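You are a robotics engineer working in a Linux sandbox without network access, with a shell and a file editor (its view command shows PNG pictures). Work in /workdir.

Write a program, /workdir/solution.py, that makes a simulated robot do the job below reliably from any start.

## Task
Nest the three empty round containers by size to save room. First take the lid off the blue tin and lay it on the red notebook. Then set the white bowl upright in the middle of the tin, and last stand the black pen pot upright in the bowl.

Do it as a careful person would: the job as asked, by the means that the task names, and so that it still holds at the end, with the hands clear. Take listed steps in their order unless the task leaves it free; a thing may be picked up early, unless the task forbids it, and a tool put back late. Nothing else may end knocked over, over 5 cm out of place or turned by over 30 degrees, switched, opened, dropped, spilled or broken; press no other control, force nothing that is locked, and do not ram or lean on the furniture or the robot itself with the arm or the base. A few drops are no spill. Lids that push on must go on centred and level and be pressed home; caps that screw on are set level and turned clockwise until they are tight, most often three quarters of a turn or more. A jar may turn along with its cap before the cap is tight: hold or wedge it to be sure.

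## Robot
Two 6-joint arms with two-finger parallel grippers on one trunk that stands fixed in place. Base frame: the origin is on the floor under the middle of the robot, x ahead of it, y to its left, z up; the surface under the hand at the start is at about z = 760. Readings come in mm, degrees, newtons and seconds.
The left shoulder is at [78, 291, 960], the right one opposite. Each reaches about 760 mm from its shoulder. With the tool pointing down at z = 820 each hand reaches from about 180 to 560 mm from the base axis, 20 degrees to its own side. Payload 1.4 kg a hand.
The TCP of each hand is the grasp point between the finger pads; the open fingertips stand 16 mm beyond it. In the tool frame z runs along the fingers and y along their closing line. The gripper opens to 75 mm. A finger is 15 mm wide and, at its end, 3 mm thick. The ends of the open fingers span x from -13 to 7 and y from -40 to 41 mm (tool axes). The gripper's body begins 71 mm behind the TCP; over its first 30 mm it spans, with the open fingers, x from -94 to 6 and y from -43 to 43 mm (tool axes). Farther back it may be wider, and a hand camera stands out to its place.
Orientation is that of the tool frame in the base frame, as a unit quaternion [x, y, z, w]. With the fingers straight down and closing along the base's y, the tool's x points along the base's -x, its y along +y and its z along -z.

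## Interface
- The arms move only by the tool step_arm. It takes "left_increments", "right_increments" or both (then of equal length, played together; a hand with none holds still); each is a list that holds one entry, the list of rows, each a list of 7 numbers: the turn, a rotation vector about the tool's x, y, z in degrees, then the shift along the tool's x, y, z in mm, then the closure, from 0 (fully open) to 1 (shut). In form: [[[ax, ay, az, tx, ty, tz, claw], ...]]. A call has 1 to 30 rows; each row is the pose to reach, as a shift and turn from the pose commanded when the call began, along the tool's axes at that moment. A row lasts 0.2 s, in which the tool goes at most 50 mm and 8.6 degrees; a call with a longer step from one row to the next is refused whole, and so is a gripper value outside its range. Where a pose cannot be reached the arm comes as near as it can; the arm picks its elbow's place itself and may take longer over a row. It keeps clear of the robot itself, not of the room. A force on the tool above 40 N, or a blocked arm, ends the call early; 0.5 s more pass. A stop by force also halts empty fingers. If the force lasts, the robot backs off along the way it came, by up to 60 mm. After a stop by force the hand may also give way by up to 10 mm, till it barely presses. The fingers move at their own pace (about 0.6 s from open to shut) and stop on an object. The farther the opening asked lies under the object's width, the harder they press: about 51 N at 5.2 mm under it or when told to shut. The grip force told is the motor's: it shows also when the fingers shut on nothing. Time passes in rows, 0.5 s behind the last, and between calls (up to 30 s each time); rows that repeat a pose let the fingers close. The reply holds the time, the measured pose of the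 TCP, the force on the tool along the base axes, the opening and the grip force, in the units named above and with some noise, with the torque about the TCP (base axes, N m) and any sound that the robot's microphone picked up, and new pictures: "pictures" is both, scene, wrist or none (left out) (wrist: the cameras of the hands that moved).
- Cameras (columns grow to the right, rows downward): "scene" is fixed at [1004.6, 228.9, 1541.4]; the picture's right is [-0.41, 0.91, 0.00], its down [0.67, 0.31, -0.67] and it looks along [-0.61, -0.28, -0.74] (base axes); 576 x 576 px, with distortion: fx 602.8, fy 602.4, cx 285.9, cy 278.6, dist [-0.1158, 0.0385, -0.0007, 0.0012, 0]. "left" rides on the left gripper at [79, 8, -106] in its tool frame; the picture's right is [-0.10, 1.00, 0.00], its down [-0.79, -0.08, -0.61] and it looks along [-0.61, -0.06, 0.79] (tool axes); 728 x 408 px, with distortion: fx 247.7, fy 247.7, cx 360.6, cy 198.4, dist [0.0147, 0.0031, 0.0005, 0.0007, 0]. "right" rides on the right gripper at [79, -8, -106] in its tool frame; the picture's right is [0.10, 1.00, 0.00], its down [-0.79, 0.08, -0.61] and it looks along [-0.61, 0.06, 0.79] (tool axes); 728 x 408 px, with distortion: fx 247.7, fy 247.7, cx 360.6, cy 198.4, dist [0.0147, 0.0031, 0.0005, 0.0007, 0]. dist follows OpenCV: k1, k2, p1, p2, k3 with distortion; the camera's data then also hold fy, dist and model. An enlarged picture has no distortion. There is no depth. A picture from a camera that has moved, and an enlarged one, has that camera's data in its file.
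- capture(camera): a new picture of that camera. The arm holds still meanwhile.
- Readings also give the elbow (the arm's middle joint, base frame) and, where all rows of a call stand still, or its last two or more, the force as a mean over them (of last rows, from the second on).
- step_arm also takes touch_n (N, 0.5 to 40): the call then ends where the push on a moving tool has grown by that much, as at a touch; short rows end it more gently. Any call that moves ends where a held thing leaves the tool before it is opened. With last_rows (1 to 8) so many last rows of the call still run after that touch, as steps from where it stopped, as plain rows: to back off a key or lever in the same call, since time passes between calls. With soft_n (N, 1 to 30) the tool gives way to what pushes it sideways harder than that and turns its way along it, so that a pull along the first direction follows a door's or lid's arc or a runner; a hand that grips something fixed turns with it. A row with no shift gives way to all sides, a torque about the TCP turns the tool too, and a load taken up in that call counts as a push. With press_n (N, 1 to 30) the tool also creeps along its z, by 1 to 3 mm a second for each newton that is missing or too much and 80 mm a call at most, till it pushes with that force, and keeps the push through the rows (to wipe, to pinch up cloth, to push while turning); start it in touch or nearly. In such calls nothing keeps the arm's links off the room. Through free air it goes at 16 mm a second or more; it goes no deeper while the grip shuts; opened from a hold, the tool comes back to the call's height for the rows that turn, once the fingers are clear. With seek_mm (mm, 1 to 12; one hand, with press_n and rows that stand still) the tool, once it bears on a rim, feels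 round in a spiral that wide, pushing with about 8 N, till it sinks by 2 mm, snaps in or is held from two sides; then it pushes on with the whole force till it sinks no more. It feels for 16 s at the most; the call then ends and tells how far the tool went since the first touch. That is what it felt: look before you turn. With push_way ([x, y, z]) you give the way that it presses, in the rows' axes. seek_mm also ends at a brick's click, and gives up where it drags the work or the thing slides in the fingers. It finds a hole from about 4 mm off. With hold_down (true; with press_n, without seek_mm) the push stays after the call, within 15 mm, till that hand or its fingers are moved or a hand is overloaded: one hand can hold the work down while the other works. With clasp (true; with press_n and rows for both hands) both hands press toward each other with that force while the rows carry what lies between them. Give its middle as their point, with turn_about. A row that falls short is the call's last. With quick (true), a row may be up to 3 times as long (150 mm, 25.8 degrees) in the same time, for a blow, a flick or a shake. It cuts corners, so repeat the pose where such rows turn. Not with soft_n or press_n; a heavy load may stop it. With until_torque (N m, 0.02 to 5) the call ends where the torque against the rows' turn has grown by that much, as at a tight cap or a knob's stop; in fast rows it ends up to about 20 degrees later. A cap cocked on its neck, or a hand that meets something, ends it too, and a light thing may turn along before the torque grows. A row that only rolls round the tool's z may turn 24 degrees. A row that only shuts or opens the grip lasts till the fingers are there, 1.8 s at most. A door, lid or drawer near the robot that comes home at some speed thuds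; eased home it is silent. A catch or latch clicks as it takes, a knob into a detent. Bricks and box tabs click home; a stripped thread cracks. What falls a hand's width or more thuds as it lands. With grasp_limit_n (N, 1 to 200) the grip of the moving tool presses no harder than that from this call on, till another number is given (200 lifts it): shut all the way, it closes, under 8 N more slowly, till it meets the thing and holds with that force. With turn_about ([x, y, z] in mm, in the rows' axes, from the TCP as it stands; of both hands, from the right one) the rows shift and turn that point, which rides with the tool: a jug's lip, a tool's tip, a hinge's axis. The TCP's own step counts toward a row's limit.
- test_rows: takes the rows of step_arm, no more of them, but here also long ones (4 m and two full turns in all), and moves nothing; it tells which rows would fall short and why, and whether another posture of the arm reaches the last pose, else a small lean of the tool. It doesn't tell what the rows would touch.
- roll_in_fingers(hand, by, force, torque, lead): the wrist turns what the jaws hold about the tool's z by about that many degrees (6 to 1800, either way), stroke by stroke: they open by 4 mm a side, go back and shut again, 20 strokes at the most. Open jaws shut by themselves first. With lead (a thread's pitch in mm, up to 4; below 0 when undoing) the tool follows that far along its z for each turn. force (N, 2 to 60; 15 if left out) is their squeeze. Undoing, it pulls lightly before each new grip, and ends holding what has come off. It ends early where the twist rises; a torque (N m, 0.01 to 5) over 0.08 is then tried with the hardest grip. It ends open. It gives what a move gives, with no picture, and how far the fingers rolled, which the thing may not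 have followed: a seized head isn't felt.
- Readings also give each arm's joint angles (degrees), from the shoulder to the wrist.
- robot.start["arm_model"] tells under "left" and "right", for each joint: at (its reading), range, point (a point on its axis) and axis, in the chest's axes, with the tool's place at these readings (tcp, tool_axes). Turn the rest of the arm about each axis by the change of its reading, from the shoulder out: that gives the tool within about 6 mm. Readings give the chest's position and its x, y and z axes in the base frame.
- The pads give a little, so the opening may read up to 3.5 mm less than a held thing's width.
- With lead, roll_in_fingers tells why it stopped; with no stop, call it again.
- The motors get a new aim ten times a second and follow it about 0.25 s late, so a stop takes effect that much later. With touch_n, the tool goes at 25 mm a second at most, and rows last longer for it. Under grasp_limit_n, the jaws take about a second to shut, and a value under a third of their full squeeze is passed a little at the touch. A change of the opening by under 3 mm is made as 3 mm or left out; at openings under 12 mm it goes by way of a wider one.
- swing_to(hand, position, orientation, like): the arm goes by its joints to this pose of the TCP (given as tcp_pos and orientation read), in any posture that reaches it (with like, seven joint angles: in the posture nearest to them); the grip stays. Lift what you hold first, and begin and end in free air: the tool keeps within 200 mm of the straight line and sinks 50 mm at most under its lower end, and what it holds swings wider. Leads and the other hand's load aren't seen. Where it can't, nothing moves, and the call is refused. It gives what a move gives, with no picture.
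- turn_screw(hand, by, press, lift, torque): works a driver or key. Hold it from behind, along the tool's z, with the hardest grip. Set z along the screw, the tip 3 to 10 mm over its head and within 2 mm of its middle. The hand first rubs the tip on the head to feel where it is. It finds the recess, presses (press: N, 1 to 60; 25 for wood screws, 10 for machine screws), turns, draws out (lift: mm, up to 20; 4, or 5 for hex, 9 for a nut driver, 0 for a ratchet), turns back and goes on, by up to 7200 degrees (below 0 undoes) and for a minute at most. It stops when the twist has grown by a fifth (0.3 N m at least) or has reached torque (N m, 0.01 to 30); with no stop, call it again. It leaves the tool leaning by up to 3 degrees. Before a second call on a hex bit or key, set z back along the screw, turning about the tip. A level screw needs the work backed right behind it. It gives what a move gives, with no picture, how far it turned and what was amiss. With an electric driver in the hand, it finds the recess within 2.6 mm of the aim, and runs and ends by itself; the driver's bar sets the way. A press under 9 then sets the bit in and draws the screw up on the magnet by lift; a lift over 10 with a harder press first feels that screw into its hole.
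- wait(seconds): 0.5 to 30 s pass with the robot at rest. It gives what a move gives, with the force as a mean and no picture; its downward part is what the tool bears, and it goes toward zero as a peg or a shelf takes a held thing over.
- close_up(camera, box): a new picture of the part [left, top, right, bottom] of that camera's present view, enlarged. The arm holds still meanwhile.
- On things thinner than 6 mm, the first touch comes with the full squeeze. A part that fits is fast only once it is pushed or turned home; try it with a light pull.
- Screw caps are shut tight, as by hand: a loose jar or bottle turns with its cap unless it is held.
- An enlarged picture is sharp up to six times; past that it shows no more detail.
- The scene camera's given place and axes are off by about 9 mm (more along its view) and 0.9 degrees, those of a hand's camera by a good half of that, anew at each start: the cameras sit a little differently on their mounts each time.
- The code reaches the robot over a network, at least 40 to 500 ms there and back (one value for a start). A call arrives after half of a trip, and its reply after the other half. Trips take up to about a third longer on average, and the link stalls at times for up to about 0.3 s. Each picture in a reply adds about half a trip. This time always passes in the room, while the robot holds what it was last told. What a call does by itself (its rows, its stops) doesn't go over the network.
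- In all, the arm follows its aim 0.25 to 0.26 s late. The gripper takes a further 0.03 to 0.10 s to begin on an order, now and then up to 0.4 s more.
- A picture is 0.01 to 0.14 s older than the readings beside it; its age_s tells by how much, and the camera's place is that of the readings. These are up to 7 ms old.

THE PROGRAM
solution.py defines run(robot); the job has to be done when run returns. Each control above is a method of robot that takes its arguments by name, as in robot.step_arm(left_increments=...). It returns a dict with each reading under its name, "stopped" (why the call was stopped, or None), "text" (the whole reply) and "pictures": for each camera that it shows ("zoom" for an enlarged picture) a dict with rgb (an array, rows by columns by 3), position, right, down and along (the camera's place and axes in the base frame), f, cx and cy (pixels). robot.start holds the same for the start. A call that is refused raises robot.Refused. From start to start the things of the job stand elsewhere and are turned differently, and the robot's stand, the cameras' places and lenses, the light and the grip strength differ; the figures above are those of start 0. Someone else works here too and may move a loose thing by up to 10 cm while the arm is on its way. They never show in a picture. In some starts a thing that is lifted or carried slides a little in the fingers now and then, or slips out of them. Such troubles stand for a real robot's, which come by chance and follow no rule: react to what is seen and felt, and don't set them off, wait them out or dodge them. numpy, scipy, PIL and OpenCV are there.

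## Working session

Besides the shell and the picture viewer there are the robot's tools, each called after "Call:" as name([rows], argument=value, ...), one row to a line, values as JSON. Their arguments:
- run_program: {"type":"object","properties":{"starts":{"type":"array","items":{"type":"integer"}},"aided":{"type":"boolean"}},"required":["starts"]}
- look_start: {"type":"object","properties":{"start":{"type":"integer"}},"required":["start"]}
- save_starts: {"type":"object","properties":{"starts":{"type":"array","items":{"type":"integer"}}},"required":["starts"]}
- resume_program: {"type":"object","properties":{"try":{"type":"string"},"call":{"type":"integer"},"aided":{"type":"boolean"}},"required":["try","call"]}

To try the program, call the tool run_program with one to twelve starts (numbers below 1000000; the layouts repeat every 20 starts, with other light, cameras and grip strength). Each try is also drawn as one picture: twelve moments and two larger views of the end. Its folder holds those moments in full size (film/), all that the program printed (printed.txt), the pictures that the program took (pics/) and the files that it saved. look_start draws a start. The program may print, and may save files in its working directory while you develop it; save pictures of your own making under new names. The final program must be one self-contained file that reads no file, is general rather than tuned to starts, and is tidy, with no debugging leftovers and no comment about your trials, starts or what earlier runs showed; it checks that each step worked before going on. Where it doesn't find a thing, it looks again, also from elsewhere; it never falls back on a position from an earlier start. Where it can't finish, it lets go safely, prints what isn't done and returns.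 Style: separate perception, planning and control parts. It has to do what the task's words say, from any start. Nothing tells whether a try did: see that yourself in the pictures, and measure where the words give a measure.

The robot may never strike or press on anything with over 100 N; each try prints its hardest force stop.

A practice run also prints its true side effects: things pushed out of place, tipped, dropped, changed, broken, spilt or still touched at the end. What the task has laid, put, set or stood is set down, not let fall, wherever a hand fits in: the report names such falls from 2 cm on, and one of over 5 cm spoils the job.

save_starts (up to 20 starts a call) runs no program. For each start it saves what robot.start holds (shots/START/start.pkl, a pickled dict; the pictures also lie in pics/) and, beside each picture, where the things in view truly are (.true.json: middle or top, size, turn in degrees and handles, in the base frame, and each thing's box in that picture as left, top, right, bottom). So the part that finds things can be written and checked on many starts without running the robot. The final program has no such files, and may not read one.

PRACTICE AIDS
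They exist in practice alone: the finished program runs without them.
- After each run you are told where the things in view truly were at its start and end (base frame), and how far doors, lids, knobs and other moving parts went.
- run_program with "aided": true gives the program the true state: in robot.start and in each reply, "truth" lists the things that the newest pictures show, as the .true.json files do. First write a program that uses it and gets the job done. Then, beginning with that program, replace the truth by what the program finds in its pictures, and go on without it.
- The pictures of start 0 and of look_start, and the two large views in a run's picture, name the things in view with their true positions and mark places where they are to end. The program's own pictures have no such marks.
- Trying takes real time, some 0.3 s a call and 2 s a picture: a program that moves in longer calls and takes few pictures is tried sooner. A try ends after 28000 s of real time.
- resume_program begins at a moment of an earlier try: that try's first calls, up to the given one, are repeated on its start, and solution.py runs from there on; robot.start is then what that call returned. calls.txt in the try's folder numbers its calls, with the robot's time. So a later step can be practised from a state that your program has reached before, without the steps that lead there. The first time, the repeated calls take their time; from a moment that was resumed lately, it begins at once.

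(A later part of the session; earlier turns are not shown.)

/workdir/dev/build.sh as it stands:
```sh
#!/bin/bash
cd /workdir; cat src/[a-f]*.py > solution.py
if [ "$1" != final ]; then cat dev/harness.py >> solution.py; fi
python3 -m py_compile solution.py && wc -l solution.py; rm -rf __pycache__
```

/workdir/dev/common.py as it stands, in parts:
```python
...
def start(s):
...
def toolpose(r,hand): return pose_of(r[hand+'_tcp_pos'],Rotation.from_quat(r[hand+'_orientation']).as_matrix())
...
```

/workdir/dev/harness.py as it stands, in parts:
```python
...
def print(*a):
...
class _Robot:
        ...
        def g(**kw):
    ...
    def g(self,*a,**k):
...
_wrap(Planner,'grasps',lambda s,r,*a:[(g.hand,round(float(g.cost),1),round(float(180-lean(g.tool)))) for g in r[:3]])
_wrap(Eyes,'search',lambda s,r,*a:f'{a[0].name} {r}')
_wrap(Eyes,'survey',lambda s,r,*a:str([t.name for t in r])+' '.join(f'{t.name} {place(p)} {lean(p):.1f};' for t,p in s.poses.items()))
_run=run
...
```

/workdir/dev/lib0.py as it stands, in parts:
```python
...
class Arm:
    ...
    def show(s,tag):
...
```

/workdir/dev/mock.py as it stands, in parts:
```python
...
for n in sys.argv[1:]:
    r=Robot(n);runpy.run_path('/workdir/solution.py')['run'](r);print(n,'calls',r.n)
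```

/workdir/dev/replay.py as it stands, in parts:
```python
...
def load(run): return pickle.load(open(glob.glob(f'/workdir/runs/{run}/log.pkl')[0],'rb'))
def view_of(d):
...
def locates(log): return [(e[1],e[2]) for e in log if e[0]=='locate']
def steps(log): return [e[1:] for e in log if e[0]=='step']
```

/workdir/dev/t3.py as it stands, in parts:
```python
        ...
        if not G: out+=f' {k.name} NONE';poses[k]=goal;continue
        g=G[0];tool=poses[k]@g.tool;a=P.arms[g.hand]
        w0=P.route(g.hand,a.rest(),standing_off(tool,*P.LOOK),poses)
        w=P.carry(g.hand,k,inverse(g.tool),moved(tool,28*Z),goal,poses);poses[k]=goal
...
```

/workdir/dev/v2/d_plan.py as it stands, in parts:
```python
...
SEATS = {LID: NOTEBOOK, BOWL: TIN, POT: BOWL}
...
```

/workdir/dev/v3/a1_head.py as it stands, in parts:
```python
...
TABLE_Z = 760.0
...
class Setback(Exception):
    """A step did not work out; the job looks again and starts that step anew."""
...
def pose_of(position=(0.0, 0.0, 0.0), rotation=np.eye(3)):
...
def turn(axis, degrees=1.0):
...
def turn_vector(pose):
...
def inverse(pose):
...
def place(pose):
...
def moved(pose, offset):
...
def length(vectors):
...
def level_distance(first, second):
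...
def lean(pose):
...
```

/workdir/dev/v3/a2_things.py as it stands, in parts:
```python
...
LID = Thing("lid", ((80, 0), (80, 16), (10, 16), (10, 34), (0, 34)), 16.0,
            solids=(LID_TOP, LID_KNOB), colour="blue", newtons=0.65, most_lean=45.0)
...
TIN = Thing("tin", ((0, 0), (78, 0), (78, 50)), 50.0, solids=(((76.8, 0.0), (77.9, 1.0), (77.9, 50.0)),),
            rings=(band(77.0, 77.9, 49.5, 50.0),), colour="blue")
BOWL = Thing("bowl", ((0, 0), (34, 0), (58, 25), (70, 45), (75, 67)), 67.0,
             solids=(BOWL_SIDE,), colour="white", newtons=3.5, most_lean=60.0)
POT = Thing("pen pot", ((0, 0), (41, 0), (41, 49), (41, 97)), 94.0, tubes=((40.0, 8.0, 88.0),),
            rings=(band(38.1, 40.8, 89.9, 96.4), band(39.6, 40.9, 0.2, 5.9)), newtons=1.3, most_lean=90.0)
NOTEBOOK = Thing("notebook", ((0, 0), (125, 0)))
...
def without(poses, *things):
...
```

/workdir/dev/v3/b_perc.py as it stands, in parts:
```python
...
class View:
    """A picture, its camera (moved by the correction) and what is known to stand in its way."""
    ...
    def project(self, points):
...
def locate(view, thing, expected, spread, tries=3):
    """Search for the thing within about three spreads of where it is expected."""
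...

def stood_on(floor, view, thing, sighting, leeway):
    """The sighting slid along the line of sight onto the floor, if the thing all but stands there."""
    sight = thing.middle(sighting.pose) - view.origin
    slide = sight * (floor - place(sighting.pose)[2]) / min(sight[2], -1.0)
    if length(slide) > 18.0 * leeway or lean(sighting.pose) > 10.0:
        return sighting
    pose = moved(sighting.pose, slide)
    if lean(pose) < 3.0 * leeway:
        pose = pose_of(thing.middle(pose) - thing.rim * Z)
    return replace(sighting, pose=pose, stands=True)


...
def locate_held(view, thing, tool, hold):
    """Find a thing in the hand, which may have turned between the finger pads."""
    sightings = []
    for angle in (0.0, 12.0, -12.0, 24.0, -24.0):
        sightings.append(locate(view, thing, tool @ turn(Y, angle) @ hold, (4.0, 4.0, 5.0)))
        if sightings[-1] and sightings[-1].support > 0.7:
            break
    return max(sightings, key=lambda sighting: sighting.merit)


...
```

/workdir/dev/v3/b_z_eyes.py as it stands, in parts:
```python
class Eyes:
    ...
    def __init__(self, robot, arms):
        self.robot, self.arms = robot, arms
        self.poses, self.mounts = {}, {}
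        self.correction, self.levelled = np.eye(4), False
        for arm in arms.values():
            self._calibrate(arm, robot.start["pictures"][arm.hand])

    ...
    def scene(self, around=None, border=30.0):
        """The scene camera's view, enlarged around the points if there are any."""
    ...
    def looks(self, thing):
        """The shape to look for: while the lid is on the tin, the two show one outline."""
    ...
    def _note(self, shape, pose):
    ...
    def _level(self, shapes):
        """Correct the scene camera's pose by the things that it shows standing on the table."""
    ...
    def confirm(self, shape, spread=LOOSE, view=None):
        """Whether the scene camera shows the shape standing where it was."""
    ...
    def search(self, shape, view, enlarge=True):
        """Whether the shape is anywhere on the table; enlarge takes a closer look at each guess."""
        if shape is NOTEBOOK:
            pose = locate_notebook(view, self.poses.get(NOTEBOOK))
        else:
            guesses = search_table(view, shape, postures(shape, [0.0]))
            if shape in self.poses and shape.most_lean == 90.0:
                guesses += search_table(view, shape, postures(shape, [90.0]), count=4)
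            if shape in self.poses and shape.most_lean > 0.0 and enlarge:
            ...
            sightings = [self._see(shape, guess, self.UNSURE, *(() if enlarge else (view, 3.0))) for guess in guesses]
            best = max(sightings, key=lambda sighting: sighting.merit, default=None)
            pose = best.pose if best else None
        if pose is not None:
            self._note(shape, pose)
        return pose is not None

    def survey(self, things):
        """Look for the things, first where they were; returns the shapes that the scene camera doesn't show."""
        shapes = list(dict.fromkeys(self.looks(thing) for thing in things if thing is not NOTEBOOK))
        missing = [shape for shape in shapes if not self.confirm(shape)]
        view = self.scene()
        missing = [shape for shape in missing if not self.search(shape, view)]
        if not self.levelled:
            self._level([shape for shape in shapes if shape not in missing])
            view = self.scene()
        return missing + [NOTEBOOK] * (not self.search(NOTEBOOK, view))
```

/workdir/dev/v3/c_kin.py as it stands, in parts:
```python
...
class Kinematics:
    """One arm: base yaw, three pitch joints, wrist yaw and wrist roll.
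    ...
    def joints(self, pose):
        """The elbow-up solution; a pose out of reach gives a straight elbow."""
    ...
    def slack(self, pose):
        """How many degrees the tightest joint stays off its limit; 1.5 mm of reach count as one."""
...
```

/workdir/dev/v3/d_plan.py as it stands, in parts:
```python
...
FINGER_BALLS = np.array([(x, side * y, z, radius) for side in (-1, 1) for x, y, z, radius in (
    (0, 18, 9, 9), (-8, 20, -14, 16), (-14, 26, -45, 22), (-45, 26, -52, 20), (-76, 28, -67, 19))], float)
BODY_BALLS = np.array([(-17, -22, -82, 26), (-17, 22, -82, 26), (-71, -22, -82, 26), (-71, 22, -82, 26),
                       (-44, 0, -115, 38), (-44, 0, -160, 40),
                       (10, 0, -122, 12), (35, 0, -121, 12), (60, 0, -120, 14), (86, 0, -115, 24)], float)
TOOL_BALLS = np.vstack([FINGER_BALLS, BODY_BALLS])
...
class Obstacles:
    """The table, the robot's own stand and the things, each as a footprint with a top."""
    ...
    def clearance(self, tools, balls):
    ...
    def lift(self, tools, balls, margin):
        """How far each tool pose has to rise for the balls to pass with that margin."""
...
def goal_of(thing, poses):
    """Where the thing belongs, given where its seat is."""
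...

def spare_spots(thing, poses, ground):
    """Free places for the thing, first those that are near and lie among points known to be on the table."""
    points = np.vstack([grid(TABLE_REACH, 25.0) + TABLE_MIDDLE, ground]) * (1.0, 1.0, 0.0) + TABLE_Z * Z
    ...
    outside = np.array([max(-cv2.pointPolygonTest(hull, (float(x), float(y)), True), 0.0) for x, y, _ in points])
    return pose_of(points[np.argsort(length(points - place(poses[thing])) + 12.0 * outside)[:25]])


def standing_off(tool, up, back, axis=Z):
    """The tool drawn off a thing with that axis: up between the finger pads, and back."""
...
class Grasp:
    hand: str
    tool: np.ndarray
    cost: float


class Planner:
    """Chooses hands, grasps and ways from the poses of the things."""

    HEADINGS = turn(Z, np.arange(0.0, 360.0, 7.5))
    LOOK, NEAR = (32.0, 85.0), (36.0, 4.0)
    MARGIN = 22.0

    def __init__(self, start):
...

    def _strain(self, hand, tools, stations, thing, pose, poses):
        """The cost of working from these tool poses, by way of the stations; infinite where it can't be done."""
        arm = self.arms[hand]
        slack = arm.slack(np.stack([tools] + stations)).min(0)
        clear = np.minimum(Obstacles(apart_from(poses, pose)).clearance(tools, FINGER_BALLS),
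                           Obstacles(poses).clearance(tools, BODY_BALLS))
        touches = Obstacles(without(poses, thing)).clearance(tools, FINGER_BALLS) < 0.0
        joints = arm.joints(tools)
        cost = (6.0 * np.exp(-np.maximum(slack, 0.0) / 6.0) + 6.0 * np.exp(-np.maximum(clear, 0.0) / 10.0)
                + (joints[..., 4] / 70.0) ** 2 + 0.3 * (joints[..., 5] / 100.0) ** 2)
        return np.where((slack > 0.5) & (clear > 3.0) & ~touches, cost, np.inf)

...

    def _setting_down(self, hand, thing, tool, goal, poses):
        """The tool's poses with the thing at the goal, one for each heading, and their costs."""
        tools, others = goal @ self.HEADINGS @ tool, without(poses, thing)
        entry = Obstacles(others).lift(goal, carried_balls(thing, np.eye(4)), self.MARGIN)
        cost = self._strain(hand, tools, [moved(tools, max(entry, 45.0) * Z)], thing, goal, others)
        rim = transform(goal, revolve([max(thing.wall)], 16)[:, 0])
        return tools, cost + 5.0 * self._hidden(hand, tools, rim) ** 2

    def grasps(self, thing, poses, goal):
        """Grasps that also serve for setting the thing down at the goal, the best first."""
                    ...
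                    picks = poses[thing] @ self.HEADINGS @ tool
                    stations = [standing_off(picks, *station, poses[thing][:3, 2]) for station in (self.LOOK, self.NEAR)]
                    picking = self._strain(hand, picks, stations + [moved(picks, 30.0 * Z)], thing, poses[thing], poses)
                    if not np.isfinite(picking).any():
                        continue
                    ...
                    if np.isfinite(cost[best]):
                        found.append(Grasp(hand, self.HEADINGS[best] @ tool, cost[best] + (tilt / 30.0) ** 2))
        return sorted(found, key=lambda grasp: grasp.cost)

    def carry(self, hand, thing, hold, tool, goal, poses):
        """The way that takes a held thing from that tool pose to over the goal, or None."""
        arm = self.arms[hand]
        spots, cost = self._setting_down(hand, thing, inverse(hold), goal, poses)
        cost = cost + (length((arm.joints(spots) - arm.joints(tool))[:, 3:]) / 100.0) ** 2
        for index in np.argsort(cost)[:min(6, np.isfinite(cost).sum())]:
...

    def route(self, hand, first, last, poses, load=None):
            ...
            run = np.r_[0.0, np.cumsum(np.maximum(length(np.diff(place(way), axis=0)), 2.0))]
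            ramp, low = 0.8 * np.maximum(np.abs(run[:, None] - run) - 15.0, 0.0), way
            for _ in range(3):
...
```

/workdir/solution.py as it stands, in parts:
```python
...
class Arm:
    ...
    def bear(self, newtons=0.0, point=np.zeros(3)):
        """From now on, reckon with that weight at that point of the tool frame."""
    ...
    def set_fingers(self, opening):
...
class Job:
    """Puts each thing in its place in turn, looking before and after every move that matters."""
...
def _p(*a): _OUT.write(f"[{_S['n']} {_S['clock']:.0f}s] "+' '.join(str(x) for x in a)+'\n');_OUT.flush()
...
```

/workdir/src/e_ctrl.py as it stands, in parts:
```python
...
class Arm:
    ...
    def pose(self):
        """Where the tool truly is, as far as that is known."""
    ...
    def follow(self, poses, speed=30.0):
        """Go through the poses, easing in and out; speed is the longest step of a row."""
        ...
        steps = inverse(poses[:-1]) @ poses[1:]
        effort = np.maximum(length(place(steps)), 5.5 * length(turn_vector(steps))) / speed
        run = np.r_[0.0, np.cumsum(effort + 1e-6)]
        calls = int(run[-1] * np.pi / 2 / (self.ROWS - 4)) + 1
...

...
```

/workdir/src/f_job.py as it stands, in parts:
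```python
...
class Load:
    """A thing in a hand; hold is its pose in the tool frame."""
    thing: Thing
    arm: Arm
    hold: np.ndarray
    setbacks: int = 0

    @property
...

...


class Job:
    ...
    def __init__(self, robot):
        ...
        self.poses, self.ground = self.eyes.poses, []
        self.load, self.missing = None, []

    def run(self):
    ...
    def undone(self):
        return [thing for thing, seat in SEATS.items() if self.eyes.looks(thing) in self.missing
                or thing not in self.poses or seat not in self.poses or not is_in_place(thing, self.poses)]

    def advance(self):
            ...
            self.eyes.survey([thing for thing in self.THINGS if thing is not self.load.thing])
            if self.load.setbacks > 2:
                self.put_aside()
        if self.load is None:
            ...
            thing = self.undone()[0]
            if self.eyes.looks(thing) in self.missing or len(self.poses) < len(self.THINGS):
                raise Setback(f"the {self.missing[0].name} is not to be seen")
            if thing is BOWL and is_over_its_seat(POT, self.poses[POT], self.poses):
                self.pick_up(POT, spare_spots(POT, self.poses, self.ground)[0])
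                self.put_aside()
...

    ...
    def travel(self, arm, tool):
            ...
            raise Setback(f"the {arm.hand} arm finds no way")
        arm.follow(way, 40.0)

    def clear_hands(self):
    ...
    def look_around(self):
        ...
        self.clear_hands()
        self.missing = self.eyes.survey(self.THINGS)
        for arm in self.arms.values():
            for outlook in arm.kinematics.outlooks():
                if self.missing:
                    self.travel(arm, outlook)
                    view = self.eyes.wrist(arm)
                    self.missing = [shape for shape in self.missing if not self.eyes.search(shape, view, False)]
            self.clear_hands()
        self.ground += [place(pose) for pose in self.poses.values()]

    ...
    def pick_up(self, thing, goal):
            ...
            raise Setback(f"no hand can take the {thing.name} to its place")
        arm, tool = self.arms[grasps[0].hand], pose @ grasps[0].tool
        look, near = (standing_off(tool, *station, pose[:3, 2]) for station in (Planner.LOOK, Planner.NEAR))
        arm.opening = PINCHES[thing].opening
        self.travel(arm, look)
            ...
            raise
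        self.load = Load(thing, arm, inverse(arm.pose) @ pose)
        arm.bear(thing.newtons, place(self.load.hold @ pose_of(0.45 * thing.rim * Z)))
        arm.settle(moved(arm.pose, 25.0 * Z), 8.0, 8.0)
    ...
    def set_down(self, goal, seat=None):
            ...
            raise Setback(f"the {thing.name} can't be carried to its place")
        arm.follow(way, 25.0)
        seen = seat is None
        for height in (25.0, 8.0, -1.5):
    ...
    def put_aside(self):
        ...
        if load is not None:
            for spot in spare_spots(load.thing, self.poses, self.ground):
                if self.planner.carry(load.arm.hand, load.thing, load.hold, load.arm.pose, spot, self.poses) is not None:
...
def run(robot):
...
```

```bash
cd /workdir/dev; cat > t18.py <<'EOF'
from replay import *
log=load('012_start18');st=start(18);P=Planner(st)
poses={TIN:pose_of((472.1,-123.1,760)),LID:pose_of((295.6,-371.5,773)),BOWL:pose_of((697,-24.9,760)),POT:pose_of((766.2,-200.4,760)),NOTEBOOK:pose_of((296,-372,773))}
a=P.arms['right'];a.error=np.array([0.4,0.7,0.5,2.2,-2.7,0,6.3,-7.3,-1.6]);goal=goal_of(BOWL,poses)
rep=[r for n,kw,r in steps(log) if n==77][0];q=Kinematics('right',st).joints(toolpose(rep,'right'));tool=a.pose(q)
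print('tool',place(tool),180-lean(tool),q)
for ang in (0,3,6,-3,-6):
  hold=turn(Y,ang)@inverse(tool)@poses[BOWL]
  tools,cost=P._setting_down('right',BOWL,inverse(hold),goal,poses);ok=np.isfinite(cost)
  print(ang,'n',ok.sum(),cost[ok][:12],'body',Obstacles(without(poses,BOWL)).clearance(tools,BODY_BALLS)[a.slack(tools)>0].round()[::3],'fing',Obstacles(without(poses,BOWL)).clearance(tools,FINGER_BALLS).max().round())
  t=moved(tool,20*Z);print('   carry',P.carry('right',BOWL,hold,t,goal,poses) is not None,'lift at start',Obstacles(without(poses,BOWL)).lift(t,TOOL_BALLS,11.))
for G in P.grasps(BOWL,poses,goal)[:8]:
  t=poses[BOWL]@G.tool;print(G.hand,round(G.cost,1),round(180-lean(t)),place(t),'slack',P.arms[G.hand].slack(t).round(),'clear',Obstacles(poses).clearance(t,BODY_BALLS).round())
EOF
python3 t18.py
```

```text
tool [658.7 -85.  823.6] 46.03936875120931 [ 24.   62.1  52.8  22.4 -23.5  51.5]
0 n 20 [0.3 0.2 0.1 0.2 0.1 0.3 0.3 0.2 0.3 0.4 0.5 0.5] body [68. 68. 58. 58. 68. 68. 68.] fing 4.0
   carry True lift at start 0.0
3 n 19 [0.4 0.3 0.2 0.2 0.1 0.3 0.3 0.3 0.3 0.4 0.5 0.5] body [62. 62. 53. 52. 62. 62. 62.] fing 4.0
   carry True lift at start 0.0
6 n 20 [0.4 0.3 0.2 0.2 0.1 0.3 0.3 0.3 0.3 0.4 0.5 0.6] body [55. 55. 47. 45. 55. 55. 55.] fing 4.0
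   carry True lift at start 0.0
-3 n 20 [0.3 0.2 0.1 0.1 0.1 0.3 0.3 0.2 0.3 0.4 0.4 0.5] body [69. 69. 61. 63. 69. 69. 69.] fing 3.0
   carry True lift at start 0.0
-6 n 20 [0.3 0.1 0.1 0.1 0.1 0.3 0.3 0.2 0.3 0.4 0.4 0.5] body [70. 70. 66. 69. 70. 70. 70.] fing 3.0
   carry True lift at start 0.0
right 3.4 46 [658.7 -86.7 825.8] slack 19.0 clear 31.0
right 3.5 46 [626.2  -8.3 825.8] slack 20.0 clear 28.0
left 4.0 53 [629.4 -51.1 825.1] slack 16.0 clear 42.0
right 4.2 53 [659.3 -86.8 825.1] slack 27.0 clear 26.0
right 4.2 53 [624.9 -17.1 825.1] slack 24.0 clear 39.0
left 4.2 53 [676.6  44.7 825.1] slack 16.0 clear 42.0
left 4.6 59 [634.6 -61.3 824.2] slack 25.0 clear 29.0
right 4.7 40 [625.9  -8.9 826.3] slack 9.0 clear 39.0
```

```bash
cd /workdir; python3 - <<'EOF'
def sub(p,*pairs):
    s=open(p).read()
    for a,b in pairs:
        assert s.count(a)==1,(p,a,s.count(a));s=s.replace(a,b)
    open(p,'w').write(s)
sub('src/e_ctrl.py',
('''        effort = np.maximum(length(place(steps)), 5.5 * length(turn_vector(steps))) / speed
''','''        bends = np.abs(np.diff(self.kinematics.joints(poses), axis=0)).max(1)
        effort = np.max([length(place(steps)), 5.5 * length(turn_vector(steps)), 6.0 * bends], 0) / speed
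'''))
sub('src/d_plan.py',
('''    LOOK, NEAR = (32.0, 85.0), (36.0, 4.0)
    MARGIN = 22.0
''','''    NOD = pose_of((79.0, 0.0, -106.0)) @ turn(Y, 8.0) @ pose_of((-79.0, 0.0, 106.0))
    MARGIN = 32.0
'''),
('''    def _strain(self, hand, tools, stations, thing, pose, poses):
''','''    @classmethod
    def stations(cls, tool, axis):
        """Where the hand stops to look on its way to a thing with that axis: from afar, and from close by."""
        return standing_off(tool, 40.0, 85.0, axis) @ cls.NOD, standing_off(tool, 36.0, 4.0, axis)

    def _strain(self, hand, tools, stations, thing, pose, poses, leeway=0.0):
'''),
('''        slack = arm.slack(np.stack([tools] + stations)).min(0)
''','''        slack = arm.slack(np.stack([tools, *stations])).min(0)
'''),
('''.clearance(tools, FINGER_BALLS) < 0.0
''','''.clearance(tools, FINGER_BALLS) < -leeway
'''),
('''(clear > 3.0) & ~touches''','''(clear > 3.0 - leeway) & ~touches'''),
('''    def _setting_down(self, hand, thing, tool, goal, poses):
''','''    def _setting_down(self, hand, thing, tool, goal, poses, leeway=0.0):
'''),
('''thing, goal, others)
''','''thing, goal, others, leeway)
'''),
('''                    stations = [standing_off(picks, *station, poses[thing][:3, 2]) for station in (self.LOOK, self.NEAR)]
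                    picking = self._strain(hand, picks, stations + [moved(picks, 30.0 * Z)], thing, poses[thing], poses)
''','''                    stations = *self.stations(picks, poses[thing][:3, 2]), moved(picks, 30.0 * Z)
                    picking = self._strain(hand, picks, stations, thing, poses[thing], poses)
'''),
('''found.append(Grasp(hand, self.HEADINGS[best] @ tool, cost[best] + (tilt / 30.0) ** 2))''',
 '''found.append(Grasp(hand, picks[best], cost[best] + (tilt / 30.0) ** 2))'''),
('''inverse(hold), goal, poses)
''','''inverse(hold), goal, poses, leeway=9.0)
'''),
('''0.8 * np.maximum(np.abs(run[:, None] - run) - 15.0, 0.0)''','''0.7 * np.maximum(np.abs(run[:, None] - run) - 25.0, 0.0)'''),
('''    cost: float

''','''    cost: float

    def is_like(self, other):
        step = inverse(self.tool) @ other.tool
        return self.hand == other.hand and length(place(step)) < 15.0 and length(turn_vector(step)) < 10.0

'''),
('''def spare_spots(thing, poses, ground):
    """Free places for the thing, first those that are near and lie among points known to be on the table."""''',
'''def spare_spots(thing, near, poses, ground):
    """Free places for the thing, first those near that pose and among points known to be on the table."""'''),
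('''place(poses[thing])) + 12.0 * outside''','''place(near)) + 12.0 * outside'''))
sub('src/b_perc.py',
('''    sightings = []
    for angle in (0.0, 12.0, -12.0, 24.0, -24.0):
        sightings.append(locate(view, thing, tool @ turn(Y, angle) @ hold, (4.0, 4.0, 5.0)))
        if sightings[-1] and sightings[-1].support > 0.7:
            break
    return max(sightings, key=lambda sighting: sighting.merit)
''','''    unturned = locate(view, thing, tool @ hold, (3.0, 3.0, 3.0))
    if unturned and unturned.support > 0.7:
        return unturned
    turned = max((locate(view, thing, tool @ turn(Y, angle) @ hold, (4.0, 4.0, 5.0)) for angle in (-21, -8, 8, 21)),
                 key=lambda sighting: sighting.merit)
    return unturned if unturned and turned.score < 1.2 * unturned.score else turned
'''),
('''def stood_on(''','''def cuts_through(shape, pose, poses):
    """Whether a shape standing there would cut through one of its look-alikes."""
    return shape is not POT and any(
        14.0 < level_distance(pose, poses[other]) < 90.0 and place(poses[other])[2] < TABLE_Z + 20.0
        for other in (LID, TIN, BOWL) if other in poses)


def stood_on('''))
sub('src/b_z_eyes.py',
('''        self.poses, self.mounts = {}, {}
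''','''        self.poses, self.missing, self.mounts = {}, [], {}
'''),
('''            best = max(sightings, key=lambda sighting: sighting.merit, default=None)
''','''            others = {thing: pose for thing, pose in self.poses.items() if self.looks(thing) not in self.missing}
            best = max((one for one in sightings if not (one.stands and cuts_through(shape, one.pose, others))),
                       key=lambda sighting: sighting.merit, default=None)
'''),
('''        if pose is not None:
            self._note(shape, pose)
        return pose is not None
''','''        if pose is not None:
            self.missing = [other for other in self.missing if other is not shape]
            self._note(shape, pose)
'''),
('''        """Whether the shape is anywhere on the table; enlarge takes a closer look at each guess."""''',
'''        """Look for the shape all over the table; enlarge takes a closer look at each guess."""'''),
('''        """Look for the things, first where they were; returns the shapes that the scene camera doesn't show."""
        shapes = list(dict.fromkeys(self.looks(thing) for thing in things if thing is not NOTEBOOK))
        missing = [shape for shape in shapes if not self.confirm(shape)]
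        view = self.scene()
        missing = [shape for shape in missing if not self.search(shape, view)]
        if not self.levelled:
            self._level([shape for shape in shapes if shape not in missing])
            view = self.scene()
        return missing + [NOTEBOOK] * (not self.search(NOTEBOOK, view))
''','''        """Look for the things, first where they were; what the scene camera doesn't show counts as missing."""
        shapes = list(dict.fromkeys(self.looks(thing) for thing in things))
        self.missing = [shape for shape in shapes if not self.confirm(shape)]
        view = self.scene()
        for shape in self.missing:
            self.search(shape, view)
        if not self.levelled:
            self._level([shape for shape in shapes if shape not in (NOTEBOOK, *self.missing)])
            self.search(NOTEBOOK, self.scene())
'''))
sub('src/f_job.py',
('''    """A thing in a hand; hold is its pose in the tool frame."""''','''    """A thing in a hand; hold is its pose in the tool frame and origin the pose it was taken from."""'''),
('''    hold: np.ndarray
''','''    hold: np.ndarray
    origin: np.ndarray
'''),
('''        self.load, self.missing = None, []
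''','''        self.load, self.tried = None, []
'''),
('''if self.eyes.looks(thing) in self.missing
''','''if self.eyes.looks(thing) in self.eyes.missing
'''),
('''            if self.load.setbacks > 2:
''','''            if self.load.setbacks > 1 or SEATS[self.load.thing] in self.eyes.missing:
'''),
('''            if self.eyes.looks(thing) in self.missing or len(self.poses) < len(self.THINGS):
                raise Setback(f"the {self.missing[0].name} is not to be seen")
''','''            if self.eyes.looks(thing) in self.eyes.missing or len(self.poses) < len(self.THINGS):
                raise Setback(f"the {self.eyes.missing[0].name} is not to be seen")
'''),
('''spare_spots(POT, self.poses, self.ground)''','''spare_spots(POT, self.poses[POT], self.poses, self.ground)'''),
('''        arm.follow(way, 40.0)
''','''        arm.follow(way, 32.0)
'''),
('''        self.missing = self.eyes.survey(self.THINGS)
''','''        self.eyes.survey(self.THINGS)
        if self.eyes.missing:
            self.eyes.survey(self.THINGS)
'''),
('''                if self.missing:
''','''                if self.eyes.missing:
'''),
('''                    self.missing = [shape for shape in self.missing if not self.eyes.search(shape, view, False)]
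''','''                    for shape in self.eyes.missing:
                        self.eyes.search(shape, view, enlarge=False)
'''),
('''        arm, tool = self.arms[grasps[0].hand], pose @ grasps[0].tool
        look, near = (standing_off(tool, *station, pose[:3, 2]) for station in (Planner.LOOK, Planner.NEAR))
''','''        grasp = min(grasps, key=lambda grasp: grasp.cost + 1.5 * sum(map(grasp.is_like, self.tried)))
        self.tried.append(grasp)
        arm, tool = self.arms[grasp.hand], grasp.tool
        look, near = self.planner.stations(tool, pose[:3, 2])
'''),
('''inverse(arm.pose) @ pose)
''','''inverse(arm.pose) @ pose, pose)
'''),
('''        arm.follow(way, 25.0)
''','''        arm.follow(way, 16.0)
'''),
('''spare_spots(load.thing, self.poses, self.ground)''','''spare_spots(load.thing, load.origin, self.poses, self.ground)'''))
sub('dev/harness.py',
("f'{a[0].name} {r}'","f'{a[0].name} missing {[t.name for t in s.missing]}'"),
("str([t.name for t in r])","str([t.name for t in s.missing])"))
sub('dev/t3.py',
("tool=poses[k]@g.tool;","tool=g.tool;g=replace(g,tool=inverse(poses[k])@tool);"),
("standing_off(tool,*P.LOOK)","P.stations(tool,Z)[0]"))
EOF
dev/build.sh; cd dev; python3 t3.py
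```

```text
1547 solution.py
 0 | r c 1.3 t22 sl51/33 z 90/ 56 hid0.1 | l c 0.6 t19 sl38/49 z 87/ 85 hid0.1 | r c 6.9 t68 sl14/52 z110/109 hid0.1 0.7s
 1 | r c 1.1 t22 sl49/38 z 89/ 48 hid0.1 | l c 0.7 t16 sl37/35 z 87/ 85 hid0.1 | l c 5.6 t64 sl18/66 z110/109 hid0.2 0.8s
 2 | r c 1.7 t22 sl43/34 z 89/ 48 hid0.2 | l c 3.5 t53 sl23/71 z 87/ 85 hid0.1 | r c 4.6 t55 sl17/56 z110/109 hid0.2 0.6s
 3 | r c 1.1 t15 sl50/30 z 90/ 48 hid0.1 | l c 0.5 t19 sl51/53 z 87/ 85 hid0.1 | r c 2.3 t40 sl22/45 z110/109 hid0.1 0.8s
 4 | r c 1.2 t22 sl51/44 z 90/ 48 hid0.2 | l c 1.1 t19 sl20/38 z 87/ 85 hid0.1 | r c 2.6 t45 sl30/64 z110/109 hid0.2 0.7s
 5 | r c 1.2 t15 sl49/30 z 90/ 48 hid0.2 | l c 0.4 t19 sl55/48 z 87/ 85 hid0.1 | r c 2.4 t40 sl25/44 z110/109 hid0.2 0.9s
 6 | r c 1.7 t22 sl50/27 z 88/ 48 hid0.2 | l c 0.5 t19 sl43/52 z 87/ 85 hid0.1 | r c 4.6 t60 sl23/48 z110/109 hid0.1 0.7s
 7 | r c 1.4 t22 sl54/31 z 89/ 48 hid0.2 | l c 3.4 t53 sl24/74 z 87/ 85 hid0.1 | r c 3.6 t50 sl20/49 z110/109 hid0.2 0.7s
 8 | r c 1.4 t15 sl45/30 z 89/ 48 hid0.1 | l c 0.6 t19 sl42/51 z 87/ 85 hid0.1 | r c 1.6 t35 sl44/62 z110/109 hid0.1 0.8s
 9 | r c 1.0 t22 sl55/34 z 89/ 48 hid0.1 | r c 0.4 t19 sl55/58 z 87/ 85 hid0.1 | l c 4.8 t60 sl47/35 z110/109 hid0.2 0.8s
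10 | r c 0.9 t15 sl51/33 z 89/ 48 hid0.1 | l c 0.5 t19 sl56/48 z 87/ 85 hid0.1 | r c 2.1 t40 sl28/44 z110/109 hid0.1 0.8s
11 | r c 1.1 t22 sl58/36 z 91/ 74 hid0.2 | l c 0.5 t16 sl52/47 z 87/ 85 hid0.1 | r c 3.2 t50 sl29/45 z110/109 hid0.1 0.7s
12 | r c 1.4 t22 sl52/29 z 89/ 48 hid0.1 | l c 0.7 t19 sl28/54 z 88/ 85 hid0.1 | r c 4.1 t55 sl21/42 z110/109 hid0.1 0.8s
13 | r c 1.1 t22 sl56/37 z 90/ 48 hid0.2 | l c 2.5 t46 sl25/71 z 87/ 85 hid0.1 | r c 1.6 t35 sl36/67 z110/109 hid0.1 0.8s
14 | r c 1.1 t22 sl58/37 z 90/ 48 hid0.2 | l c 0.4 t19 sl59/47 z 87/ 85 hid0.1 | r c 1.5 t30 sl34/61 z110/109 hid0.1 0.9s
15 | r c 1.2 t15 sl46/35 z 89/ 48 hid0.1 | l c 0.5 t19 sl61/51 z 87/ 85 hid0.1 | r c 2.0 t40 sl36/57 z110/109 hid0.1 0.8s
16 | r c 1.3 t15 sl48/30 z 90/ 48 hid0.2 | l c 3.1 t46 sl17/75 z 87/ 85 hid0.1 | r c 1.2 t30 sl59/60 z110/109 hid0.2 0.8s
17 | r c 1.1 t22 sl58/37 z 90/ 48 hid0.2 | l c 2.8 t46 sl22/59 z 87/ 85 hid0.1 | r c 1.6 t35 sl35/67 z110/109 hid0.1 0.7s
18 | r c 1.3 t22 sl53/29 z 89/ 48 hid0.1 | l c 1.9 t40 sl27/66 z 87/ 85 hid0.1 | r c 6.5 t68 sl16/34 z110/109 hid0.1 0.8s
19 | l c 0.9 t15 sl57/32 z 88/ 48 hid0.2 | l c 0.4 t19 sl49/43 z 87/ 85 hid0.1 | l c 1.8 t35 sl32/41 z110/109 hid0.2 0.7s
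```

```bash
cd /workdir/dev; python3 - <<'EOF'
from replay import *
log=load('012_start10');L=locates(log)
n,d=[(n,d) for n,d in L if d['name']=='lid' and d['tag'][1]=='right'][-1];a=view_of(d).rgb.astype(np.uint8)
st=start(10);v=View(st['pictures']['scene']);print([ (n,d['tag'][1]) for n,d in L if d['name']=='lid'])
im=cv2.imread(sorted(glob.glob('/workdir/runs/012_start10/film/*'))[-1])[...,::-1];print(im.shape,sorted(glob.glob('/workdir/runs/012_start10/film/*')))
im=cv2.imread(sorted(glob.glob('/workdir/runs/012_start10/pics/*scene*.png'))[-1])[...,::-1]
k=3;big=cv2.resize((255*(im[20:260,280:576]/255.)**0.6).astype(np.uint8),None,fx=k,fy=k,interpolation=cv2.INTER_CUBIC)
for z,c in((877,(0,255,0)),(850,(255,255,0)),(820,(0,255,255)),(760,(255,0,255))):
    for p in v.project(np.array([(184,y,z) for y in np.arange(-432,0,24.)])): cv2.circle(big,(int((p[0]-280+.5)*k),int((p[1]-20+.5)*k)),2,c,-1)
cv2.imwrite('/tmp/a.png',big[...,::-1])
EOF
```

```text
[(21, 'right'), (22, 'scene'), (25, 'right'), (26, 'scene'), (29, 'right'), (30, 'scene'), (33, 'right'), (34, 'scene'), (37, 'right'), (38, 'scene'), (43, 'scene'), (77, 'scene'), (109, 'scene')]
(400, 640, 3) ['/workdir/runs/012_start10/film/00_0s.png', '/workdir/runs/012_start10/film/01_8s.png', '/workdir/runs/012_start10/film/02_26s.png', '/workdir/runs/012_start10/film/03_36s.png', '/workdir/runs/012_start10/film/04_50s.png', '/workdir/runs/012_start10/film/05_57s.png', '/workdir/runs/012_start10/film/06_78s.png', '/workdir/runs/012_start10/film/07_89s.png', '/workdir/runs/012_start10/film/08_108s.png', '/workdir/runs/012_start10/film/09_123s.png', '/workdir/runs/012_start10/film/10_149s.png', '/workdir/runs/012_start10/film/11_155s.png']
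```

View /tmp/a.png

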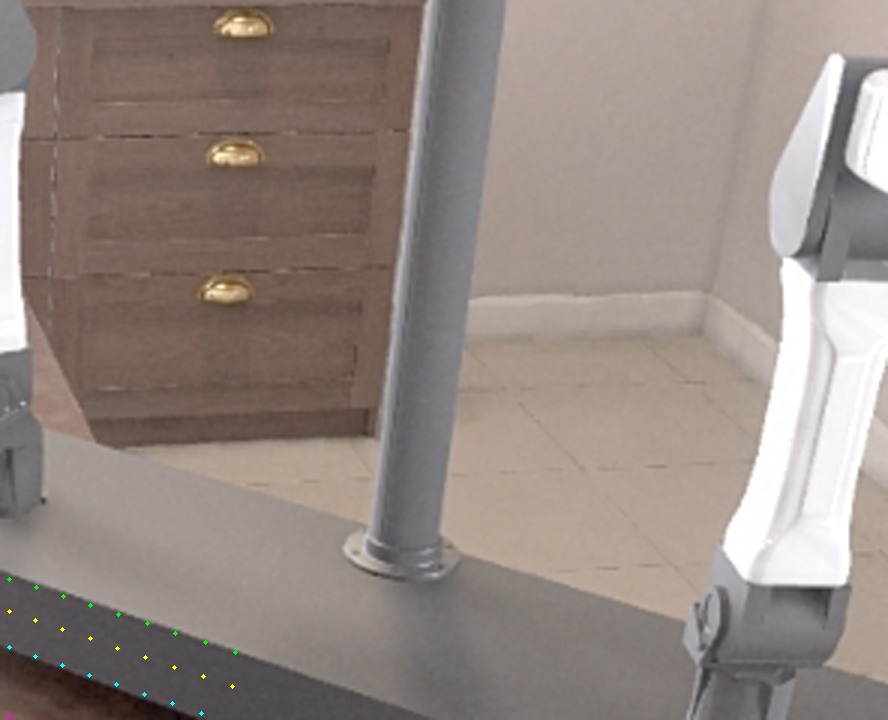

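Call:
run_program(starts=[18,17,16,0,3], aided=true)

```text
start 18: the program ran to its end; ended at 217 s after 125 calls; force stops 0; side effects: none; picture: runs/013_start18/film.png
truly, at the start (base frame, mm): notions tin middle [476.0, -108.0, 785.0], turned -135.0 degrees; notebook middle [297.0, -355.0, 766.0], turned 92.0 degrees; button bowl middle [670.0, 43.0, 794.0], turned -144.0 degrees; pen pot middle [769.0, -188.0, 809.0], turned -1.0 degrees; button bowl top [670.0, 43.0, 768.0], turned -144.0 degrees; lid middle [476.0, -108.0, 813.0], turned -135.0 degrees
truly, at the end (base frame, mm): notions tin middle [476.0, -108.0, 785.0], turned -135.0 degrees; notebook middle [297.0, -355.0, 766.0], turned 92.0 degrees; button bowl middle [475.0, -111.0, 801.0], turned -167.0 degrees; pen pot middle [475.0, -111.0, 830.0], turned 8.0 degrees; button bowl top [475.0, -111.0, 775.0], turned -167.0 degrees; lid middle [298.0, -350.0, 790.0], turned 157.0 degrees; clear ruler middle [322.0, -667.0, 762.0], turned 121.0 degrees; pattern paper middle [393.0, -717.0, 760.0], its own corners [[226.0, -439.0, 762.0], [199.0, -973.0, 761.0], [557.0, -994.0, 768.0], [582.0, -460.0, 764.0]], 100% lying open
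[125] Done
calls 125 clock 215.3 real 316

start 17: the program ran to its end; ended at 300 s after 176 calls; force stops 0; side effects: none; picture: runs/013_start17/film.png
truly, at the start (base frame, mm): notions tin middle [440.0, -73.0, 785.0], turned -135.0 degrees; notebook middle [365.0, -298.0, 767.0], turned 40.0 degrees; button bowl middle [704.0, 57.0, 794.0], turned 10.0 degrees; pen pot middle [626.0, -208.0, 809.0], turned -137.0 degrees; button bowl top [704.0, 57.0, 768.0], turned 10.0 degrees; lid middle [440.0, -73.0, 813.0], turned -135.0 degrees
truly, at the end (base frame, mm): notions tin middle [440.0, -73.0, 785.0], turned -135.0 degrees; notebook middle [365.0, -298.0, 766.0], turned 40.0 degrees; button bowl middle [439.0, -74.0, 801.0], turned -5.0 degrees; pen pot middle [439.0, -74.0, 830.0], turned -124.0 degrees; button bowl top [439.0, -74.0, 775.0], turned -5.0 degrees; lid middle [368.0, -295.0, 790.0], turned -172.0 degrees; clear ruler middle [286.0, -632.0, 762.0], turned 121.0 degrees; pattern paper middle [358.0, -681.0, 760.0], its own corners [[191.0, -404.0, 762.0], [164.0, -938.0, 761.0], [522.0, -958.0, 768.0], [546.0, -424.0, 764.0]], 100% lying open
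[57] Setback: the bowl is not where it was.
[123] Setback: the right arm stopped: stopped in row 8 (right hand): the held thing left the too
[123] Setback: the pen pot is no longer in the hand.
[176] Done
calls 176 clock 298.0 real 442

start 16: the program ran to its end; ended at 216 s after 121 calls; force stops 0; side effects: none; picture: runs/013_start16/film.png
truly, at the start (base frame, mm): notions tin middle [440.0, -143.0, 785.0], turned -135.0 degrees; notebook middle [278.0, -322.0, 766.0], turned -49.0 degrees; button bowl middle [691.0, 6.0, 794.0], turned -16.0 degrees; pen pot middle [573.0, -291.0, 809.0], turned -125.0 degrees; button bowl top [691.0, 6.0, 768.0], turned -16.0 degrees; lid middle [440.0, -143.0, 813.0], turned -135.0 degrees
truly, at the end (base frame, mm): notions tin middle [440.0, -143.0, 785.0], turned -135.0 degrees; notebook middle [278.0, -322.0, 766.0], turned -49.0 degrees; button bowl middle [440.0, -145.0, 801.0], turned -30.0 degrees; pen pot middle [440.0, -145.0, 830.0], turned -103.0 degrees; button bowl top [440.0, -145.0, 775.0], turned -30.0 degrees; lid middle [312.0, -321.0, 790.0], turned 165.0 degrees; clear ruler middle [286.0, -702.0, 762.0], turned 121.0 degrees; pattern paper middle [358.0, -752.0, 760.0], its own corners [[191.0, -474.0, 762.0], [164.0, -1008.0, 761.0], [522.0, -1029.0, 768.0], [546.0, -495.0, 764.0]], 100% lying open
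[121] Done
calls 121 clock 212.6 real 303

start 0: the program ran to its end; ended at 223 s after 120 calls; force stops 0; side effects: none; picture: runs/013_start0/film.png
truly, at the start (base frame, mm): notions tin middle [476.0, -37.0, 785.0], turned -135.0 degrees; notebook middle [269.0, -152.0, 766.0], turned 132.0 degrees; button bowl middle [635.0, 177.0, 794.0], turned 34.0 degrees; pen pot middle [745.0, -80.0, 809.0], turned -43.0 degrees; button bowl top [635.0, 177.0, 768.0], turned 34.0 degrees; clear ruler middle [322.0, -596.0, 762.0], turned 121.0 degrees; pattern paper middle [393.0, -646.0, 760.0], its own corners [[226.0, -368.0, 762.0], [199.0, -902.0, 761.0], [557.0, -923.0, 768.0], [582.0, -389.0, 764.0]], 100% lying open; lid middle [476.0, -37.0, 813.0], turned -135.0 degrees
truly, at the end (base frame, mm): notions tin middle [476.0, -38.0, 785.0], turned -135.0 degrees; notebook middle [269.0, -152.0, 766.0], turned 132.0 degrees; button bowl middle [476.0, -38.0, 801.0], turned 22.0 degrees; pen pot middle [476.0, -38.0, 830.0], turned -15.0 degrees; button bowl top [476.0, -38.0, 775.0], turned 22.0 degrees; clear ruler middle [322.0, -596.0, 762.0], turned 121.0 degrees; pattern paper middle [393.0, -646.0, 760.0], its own corners [[226.0, -368.0, 762.0], [199.0, -902.0, 761.0], [557.0, -923.0, 768.0], [582.0, -389.0, 764.0]], 100% lying open; lid middle [279.0, -150.0, 790.0], turned -105.0 degrees
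[120] Done
calls 120 clock 219.3 real 301

start 3: the program ran to its end; ended at 215 s after 137 calls; force stops 0; side effects: none; picture: runs/013_start3/film.png
truly, at the start (base frame, mm): notions tin middle [405.0, -108.0, 785.0], turned -135.0 degrees; notebook middle [287.0, -335.0, 767.0], turned 38.0 degrees; button bowl middle [588.0, 145.0, 794.0], turned -166.0 degrees; pen pot middle [669.0, -199.0, 809.0], turned 18.0 degrees; button bowl top [588.0, 145.0, 768.0], turned -166.0 degrees; lid middle [405.0, -108.0, 813.0], turned -135.0 degrees
truly, at the end (base frame, mm): notions tin middle [405.0, -109.0, 785.0], turned -135.0 degrees; notebook middle [287.0, -335.0, 766.0], turned 38.0 degrees; button bowl middle [403.0, -112.0, 801.0], turned 156.0 degrees; pen pot middle [403.0, -112.0, 830.0], turned 42.0 degrees; button bowl top [403.0, -112.0, 775.0], turned 156.0 degrees; lid middle [298.0, -332.0, 790.0], turned 158.0 degrees; clear ruler middle [251.0, -667.0, 762.0], turned 121.0 degrees; pattern paper middle [323.0, -717.0, 760.0], its own corners [[155.0, -439.0, 762.0], [128.0, -973.0, 761.0], [487.0, -994.0, 768.0], [511.0, -460.0, 764.0]], 100% lying open
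[55] Setback: the bowl is not where it was.
[137] Done
calls 137 clock 212.8 real 325
```

```bash
cd /workdir; mkdir -p dev/v4; cp src/* dev/v4/; cat > dev/drops.py <<'EOF'

# ---- recovery test: let go of a thing at a share of its way ----
_PLANS={(476,-37):{}, }
_DROPS=DROPS_HERE
_sd=Job.set_down
def _set_down(self,goal,seat=None):
    load=self.load;plan=_S.setdefault('plan',None)
    if plan is None:
        key=tuple(int(round(v)) for v in self.eyes.robot.start['pictures']['scene']['position'][:0])
        t=_S['truth0'];plan=_S['plan']=dict(min(_DROPS,key=lambda d:length(np.array(d[0])-t))[1])
    if seat is not None and load.thing.name in plan:
        share,tilt=plan.pop(load.thing.name);arm=load.arm
        way=self.planner.carry(arm.hand,load.thing,load.hold,arm.pose,goal,self.poses)
        way=way[:int(share*40)+1];arm.follow(way,16.0)
        if tilt: arm.follow(moved(arm.pose@turn(X,tilt),15*Z),16.0)
        _p('DROP',load.thing.name,place(load.pose))
        arm.bear()
        try: arm.set_fingers(45.0)
        except Setback: pass
        try: arm.follow(moved(arm.pose,30*Z));arm.set_fingers(0.0)
        except Setback: pass
        raise Setback('test drop')
    return _sd(self,goal,seat)
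Job.set_down=_set_down
_run2=run
def run(robot):
    o={x['name']:x for x in robot.start['truth']};_S['truth0']=np.array(o['pen pot']['centre'][:2]);_run2(robot)
EOF
cat > dev/mkdrops.py <<'EOF'
# mkdrops.py start:thing=share[/tilt],... 
import sys,json,subprocess
N={'l':'lid','b':'bowl','p':'pen pot'};D=[]
for a in sys.argv[1:]:
    s,r=a.split(':');t={o['name']:o for o in json.load(open(f'/workdir/shots/{int(s)%20}/pics/000_scene.true.json'))['things']}
    D.append((t['pen pot']['centre'][:2],{N[x[0]]:(float((x[2:]+'/0').split('/')[0]),float((x[2:]+'/0').split('/')[1])) for x in r.split(',')}))
subprocess.run('/workdir/dev/build.sh');open('/workdir/solution.py','a').write(open('/workdir/dev/drops.py').read().replace('DROPS_HERE',repr(D)))
EOF
python3 dev/mkdrops.py 1:l=0.3,b=0.75,p=0.7 4:l=0.6,b=0.9,p=0.85 6:l=0.1,b=0.55,p=0.3/45 8:l=0.85,b=1,p=1
```

```text
1547 solution.py
```

Call:
run_program(starts=[1,4,6,8], aided=true)

```text
start 1: the program ran to its end; ended at 412 s after 247 calls; force stops 0; side effects: none; picture: runs/014_start1/film.png
truly, at the start (base frame, mm): notions tin middle [513.0, -90.0, 785.0], turned -90.0 degrees; notebook middle [364.0, -330.0, 766.0], turned -32.0 degrees; button bowl middle [423.0, 229.0, 794.0], turned 8.0 degrees; pen pot middle [700.0, 4.0, 809.0], turned -5.0 degrees; button bowl top [423.0, 229.0, 768.0], turned 8.0 degrees; lid middle [513.0, -90.0, 813.0], turned -90.0 degrees
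truly, at the end (base frame, mm): notions tin middle [512.0, -90.0, 785.0], turned -90.0 degrees; notebook middle [364.0, -330.0, 766.0], turned -32.0 degrees; button bowl middle [512.0, -90.0, 801.0], turned -95.0 degrees; pen pot middle [512.0, -90.0, 830.0], turned -9.0 degrees; lid middle [367.0, -332.0, 790.0], turned -151.0 degrees
[26] Setback: test drop.
[26] Setback: the lid is no longer in the hand.
[82] Setback: the bowl is not where it was.
[113] Setback: test drop.
[113] Setback: the bowl is no longer in the hand.
[247] Done
calls 247 clock 409.1 real 652

start 4: the program ran to its end; ended at 1086 s after 445 calls; force stops 0; side effects: pen pot was let fall 4 cm into its place; picture: runs/014_start4/film.png
truly, at the start (base frame, mm): notions tin middle [476.0, -37.0, 785.0], turned -135.0 degrees; notebook middle [395.0, -277.0, 767.0], turned -15.0 degrees; button bowl middle [686.0, 182.0, 794.0], turned -158.0 degrees; pen pot middle [674.0, -183.0, 809.0], turned 138.0 degrees; button bowl top [686.0, 182.0, 768.0], turned -158.0 degrees; clear ruler middle [321.0, -596.0, 762.0], turned 121.0 degrees; lid middle [476.0, -37.0, 813.0], turned -135.0 degrees; pattern paper middle [393.0, -646.0, 760.0], its own corners [[226.0, -368.0, 762.0], [199.0, -902.0, 761.0], [557.0, -923.0, 768.0], [582.0, -389.0, 764.0]], 100% lying open
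truly, at the end (base frame, mm): notions tin middle [475.0, -38.0, 785.0], turned -135.0 degrees; notebook middle [395.0, -276.0, 766.0], turned -15.0 degrees; button bowl middle [477.0, -33.0, 801.0], turned -168.0 degrees; pen pot middle [477.0, -34.0, 830.0], turned -155.0 degrees; button bowl top [477.0, -33.0, 775.0], turned -168.0 degrees; clear ruler middle [321.0, -596.0, 762.0], turned 121.0 degrees; lid middle [398.0, -279.0, 790.0], turned -152.0 degrees; pattern paper middle [393.0, -646.0, 760.0], its own corners [[226.0, -368.0, 762.0], [199.0, -902.0, 761.0], [557.0, -923.0, 768.0], [582.0, -389.0, 764.0]], 100% lying open
[26] Setback: test drop.
[26] Setback: the lid is no longer in the hand.
[91] Setback: test drop.
[91] Setback: the bowl is no longer in the hand.
[121] Setback: test drop.
[445] Done
calls 445 clock 1081.2 real 1821

start 6: the program ran to its end; ended at 461 s after 230 calls; force stops 0; side effects: none; picture: runs/014_start6/film.png
truly, at the start (base frame, mm): notions tin middle [476.0, -37.0, 785.0], turned -135.0 degrees; notebook middle [282.0, -337.0, 767.0], turned -122.0 degrees; button bowl middle [639.0, 214.0, 794.0], turned -135.0 degrees; pen pot middle [721.0, -110.0, 809.0], turned -29.0 degrees; button bowl top [639.0, 214.0, 768.0], turned -135.0 degrees; lid middle [476.0, -37.0, 813.0], turned -135.0 degrees
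truly, at the end (base frame, mm): notions tin middle [475.0, -37.0, 785.0], turned -135.0 degrees; notebook middle [282.0, -337.0, 766.0], turned -122.0 degrees; button bowl middle [474.0, -37.0, 801.0], turned -173.0 degrees; pen pot middle [474.0, -37.0, 830.0], turned -48.0 degrees; button bowl top [474.0, -37.0, 775.0], turned -173.0 degrees; lid middle [289.0, -340.0, 790.0], turned -131.0 degrees; clear ruler middle [321.0, -596.0, 762.0], turned 121.0 degrees; pattern paper middle [393.0, -646.0, 760.0], its own corners [[226.0, -368.0, 760.0], [199.0, -902.0, 761.0], [557.0, -923.0, 768.0], [582.0, -389.0, 764.0]], 100% lying open
[27] Setback: test drop.
[27] Setback: the lid is no longer in the hand.
[92] Setback: the left arm stopped: stopped in row 11 (left hand): the held thing left the tool
[92] Setback: the bowl is no longer in the hand.
[171] Setback: test drop.
[230] Done
calls 230 clock 457.5 real 702

start 8: the program ran to its end; ended at 388 s after 199 calls; force stops 0; side effects: pen pot was dropped, not set down; pen pot was let fall 6 cm into its place; picture: runs/014_start8/film.png
truly, at the start (base frame, mm): notions tin middle [440.0, -73.0, 785.0], turned -135.0 degrees; notebook middle [283.0, -310.0, 767.0], turned -39.0 degrees; button bowl middle [618.0, 126.0, 794.0], turned -13.0 degrees; pen pot middle [606.0, -155.0, 809.0], turned -69.0 degrees; button bowl top [618.0, 126.0, 768.0], turned -13.0 degrees; lid middle [440.0, -73.0, 813.0], turned -135.0 degrees
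truly, at the end (base frame, mm): notions tin middle [440.0, -73.0, 785.0], turned -135.0 degrees; notebook middle [283.0, -310.0, 767.0], turned -39.0 degrees; button bowl middle [445.0, -73.0, 801.0], turned -26.0 degrees; pen pot middle [445.0, -73.0, 830.0], turned -64.0 degrees; button bowl top [445.0, -73.0, 775.0], turned -26.0 degrees; lid middle [285.0, -307.0, 790.0], turned 146.0 degrees; clear ruler middle [286.0, -632.0, 762.0], turned 121.0 degrees; pattern paper middle [358.0, -681.0, 760.0], its own corners [[191.0, -404.0, 762.0], [164.0, -938.0, 761.0], [522.0, -958.0, 768.0], [546.0, -424.0, 764.0]], 100% lying open
[28] Setback: test drop.
[28] Setback: the lid is no longer in the hand.
[93] Setback: test drop.
[93] Setback: the bowl is no longer in the hand.
[114] Setback: the pen pot is not where it was.
[199] Done
calls 199 clock 384.4 real 587
```

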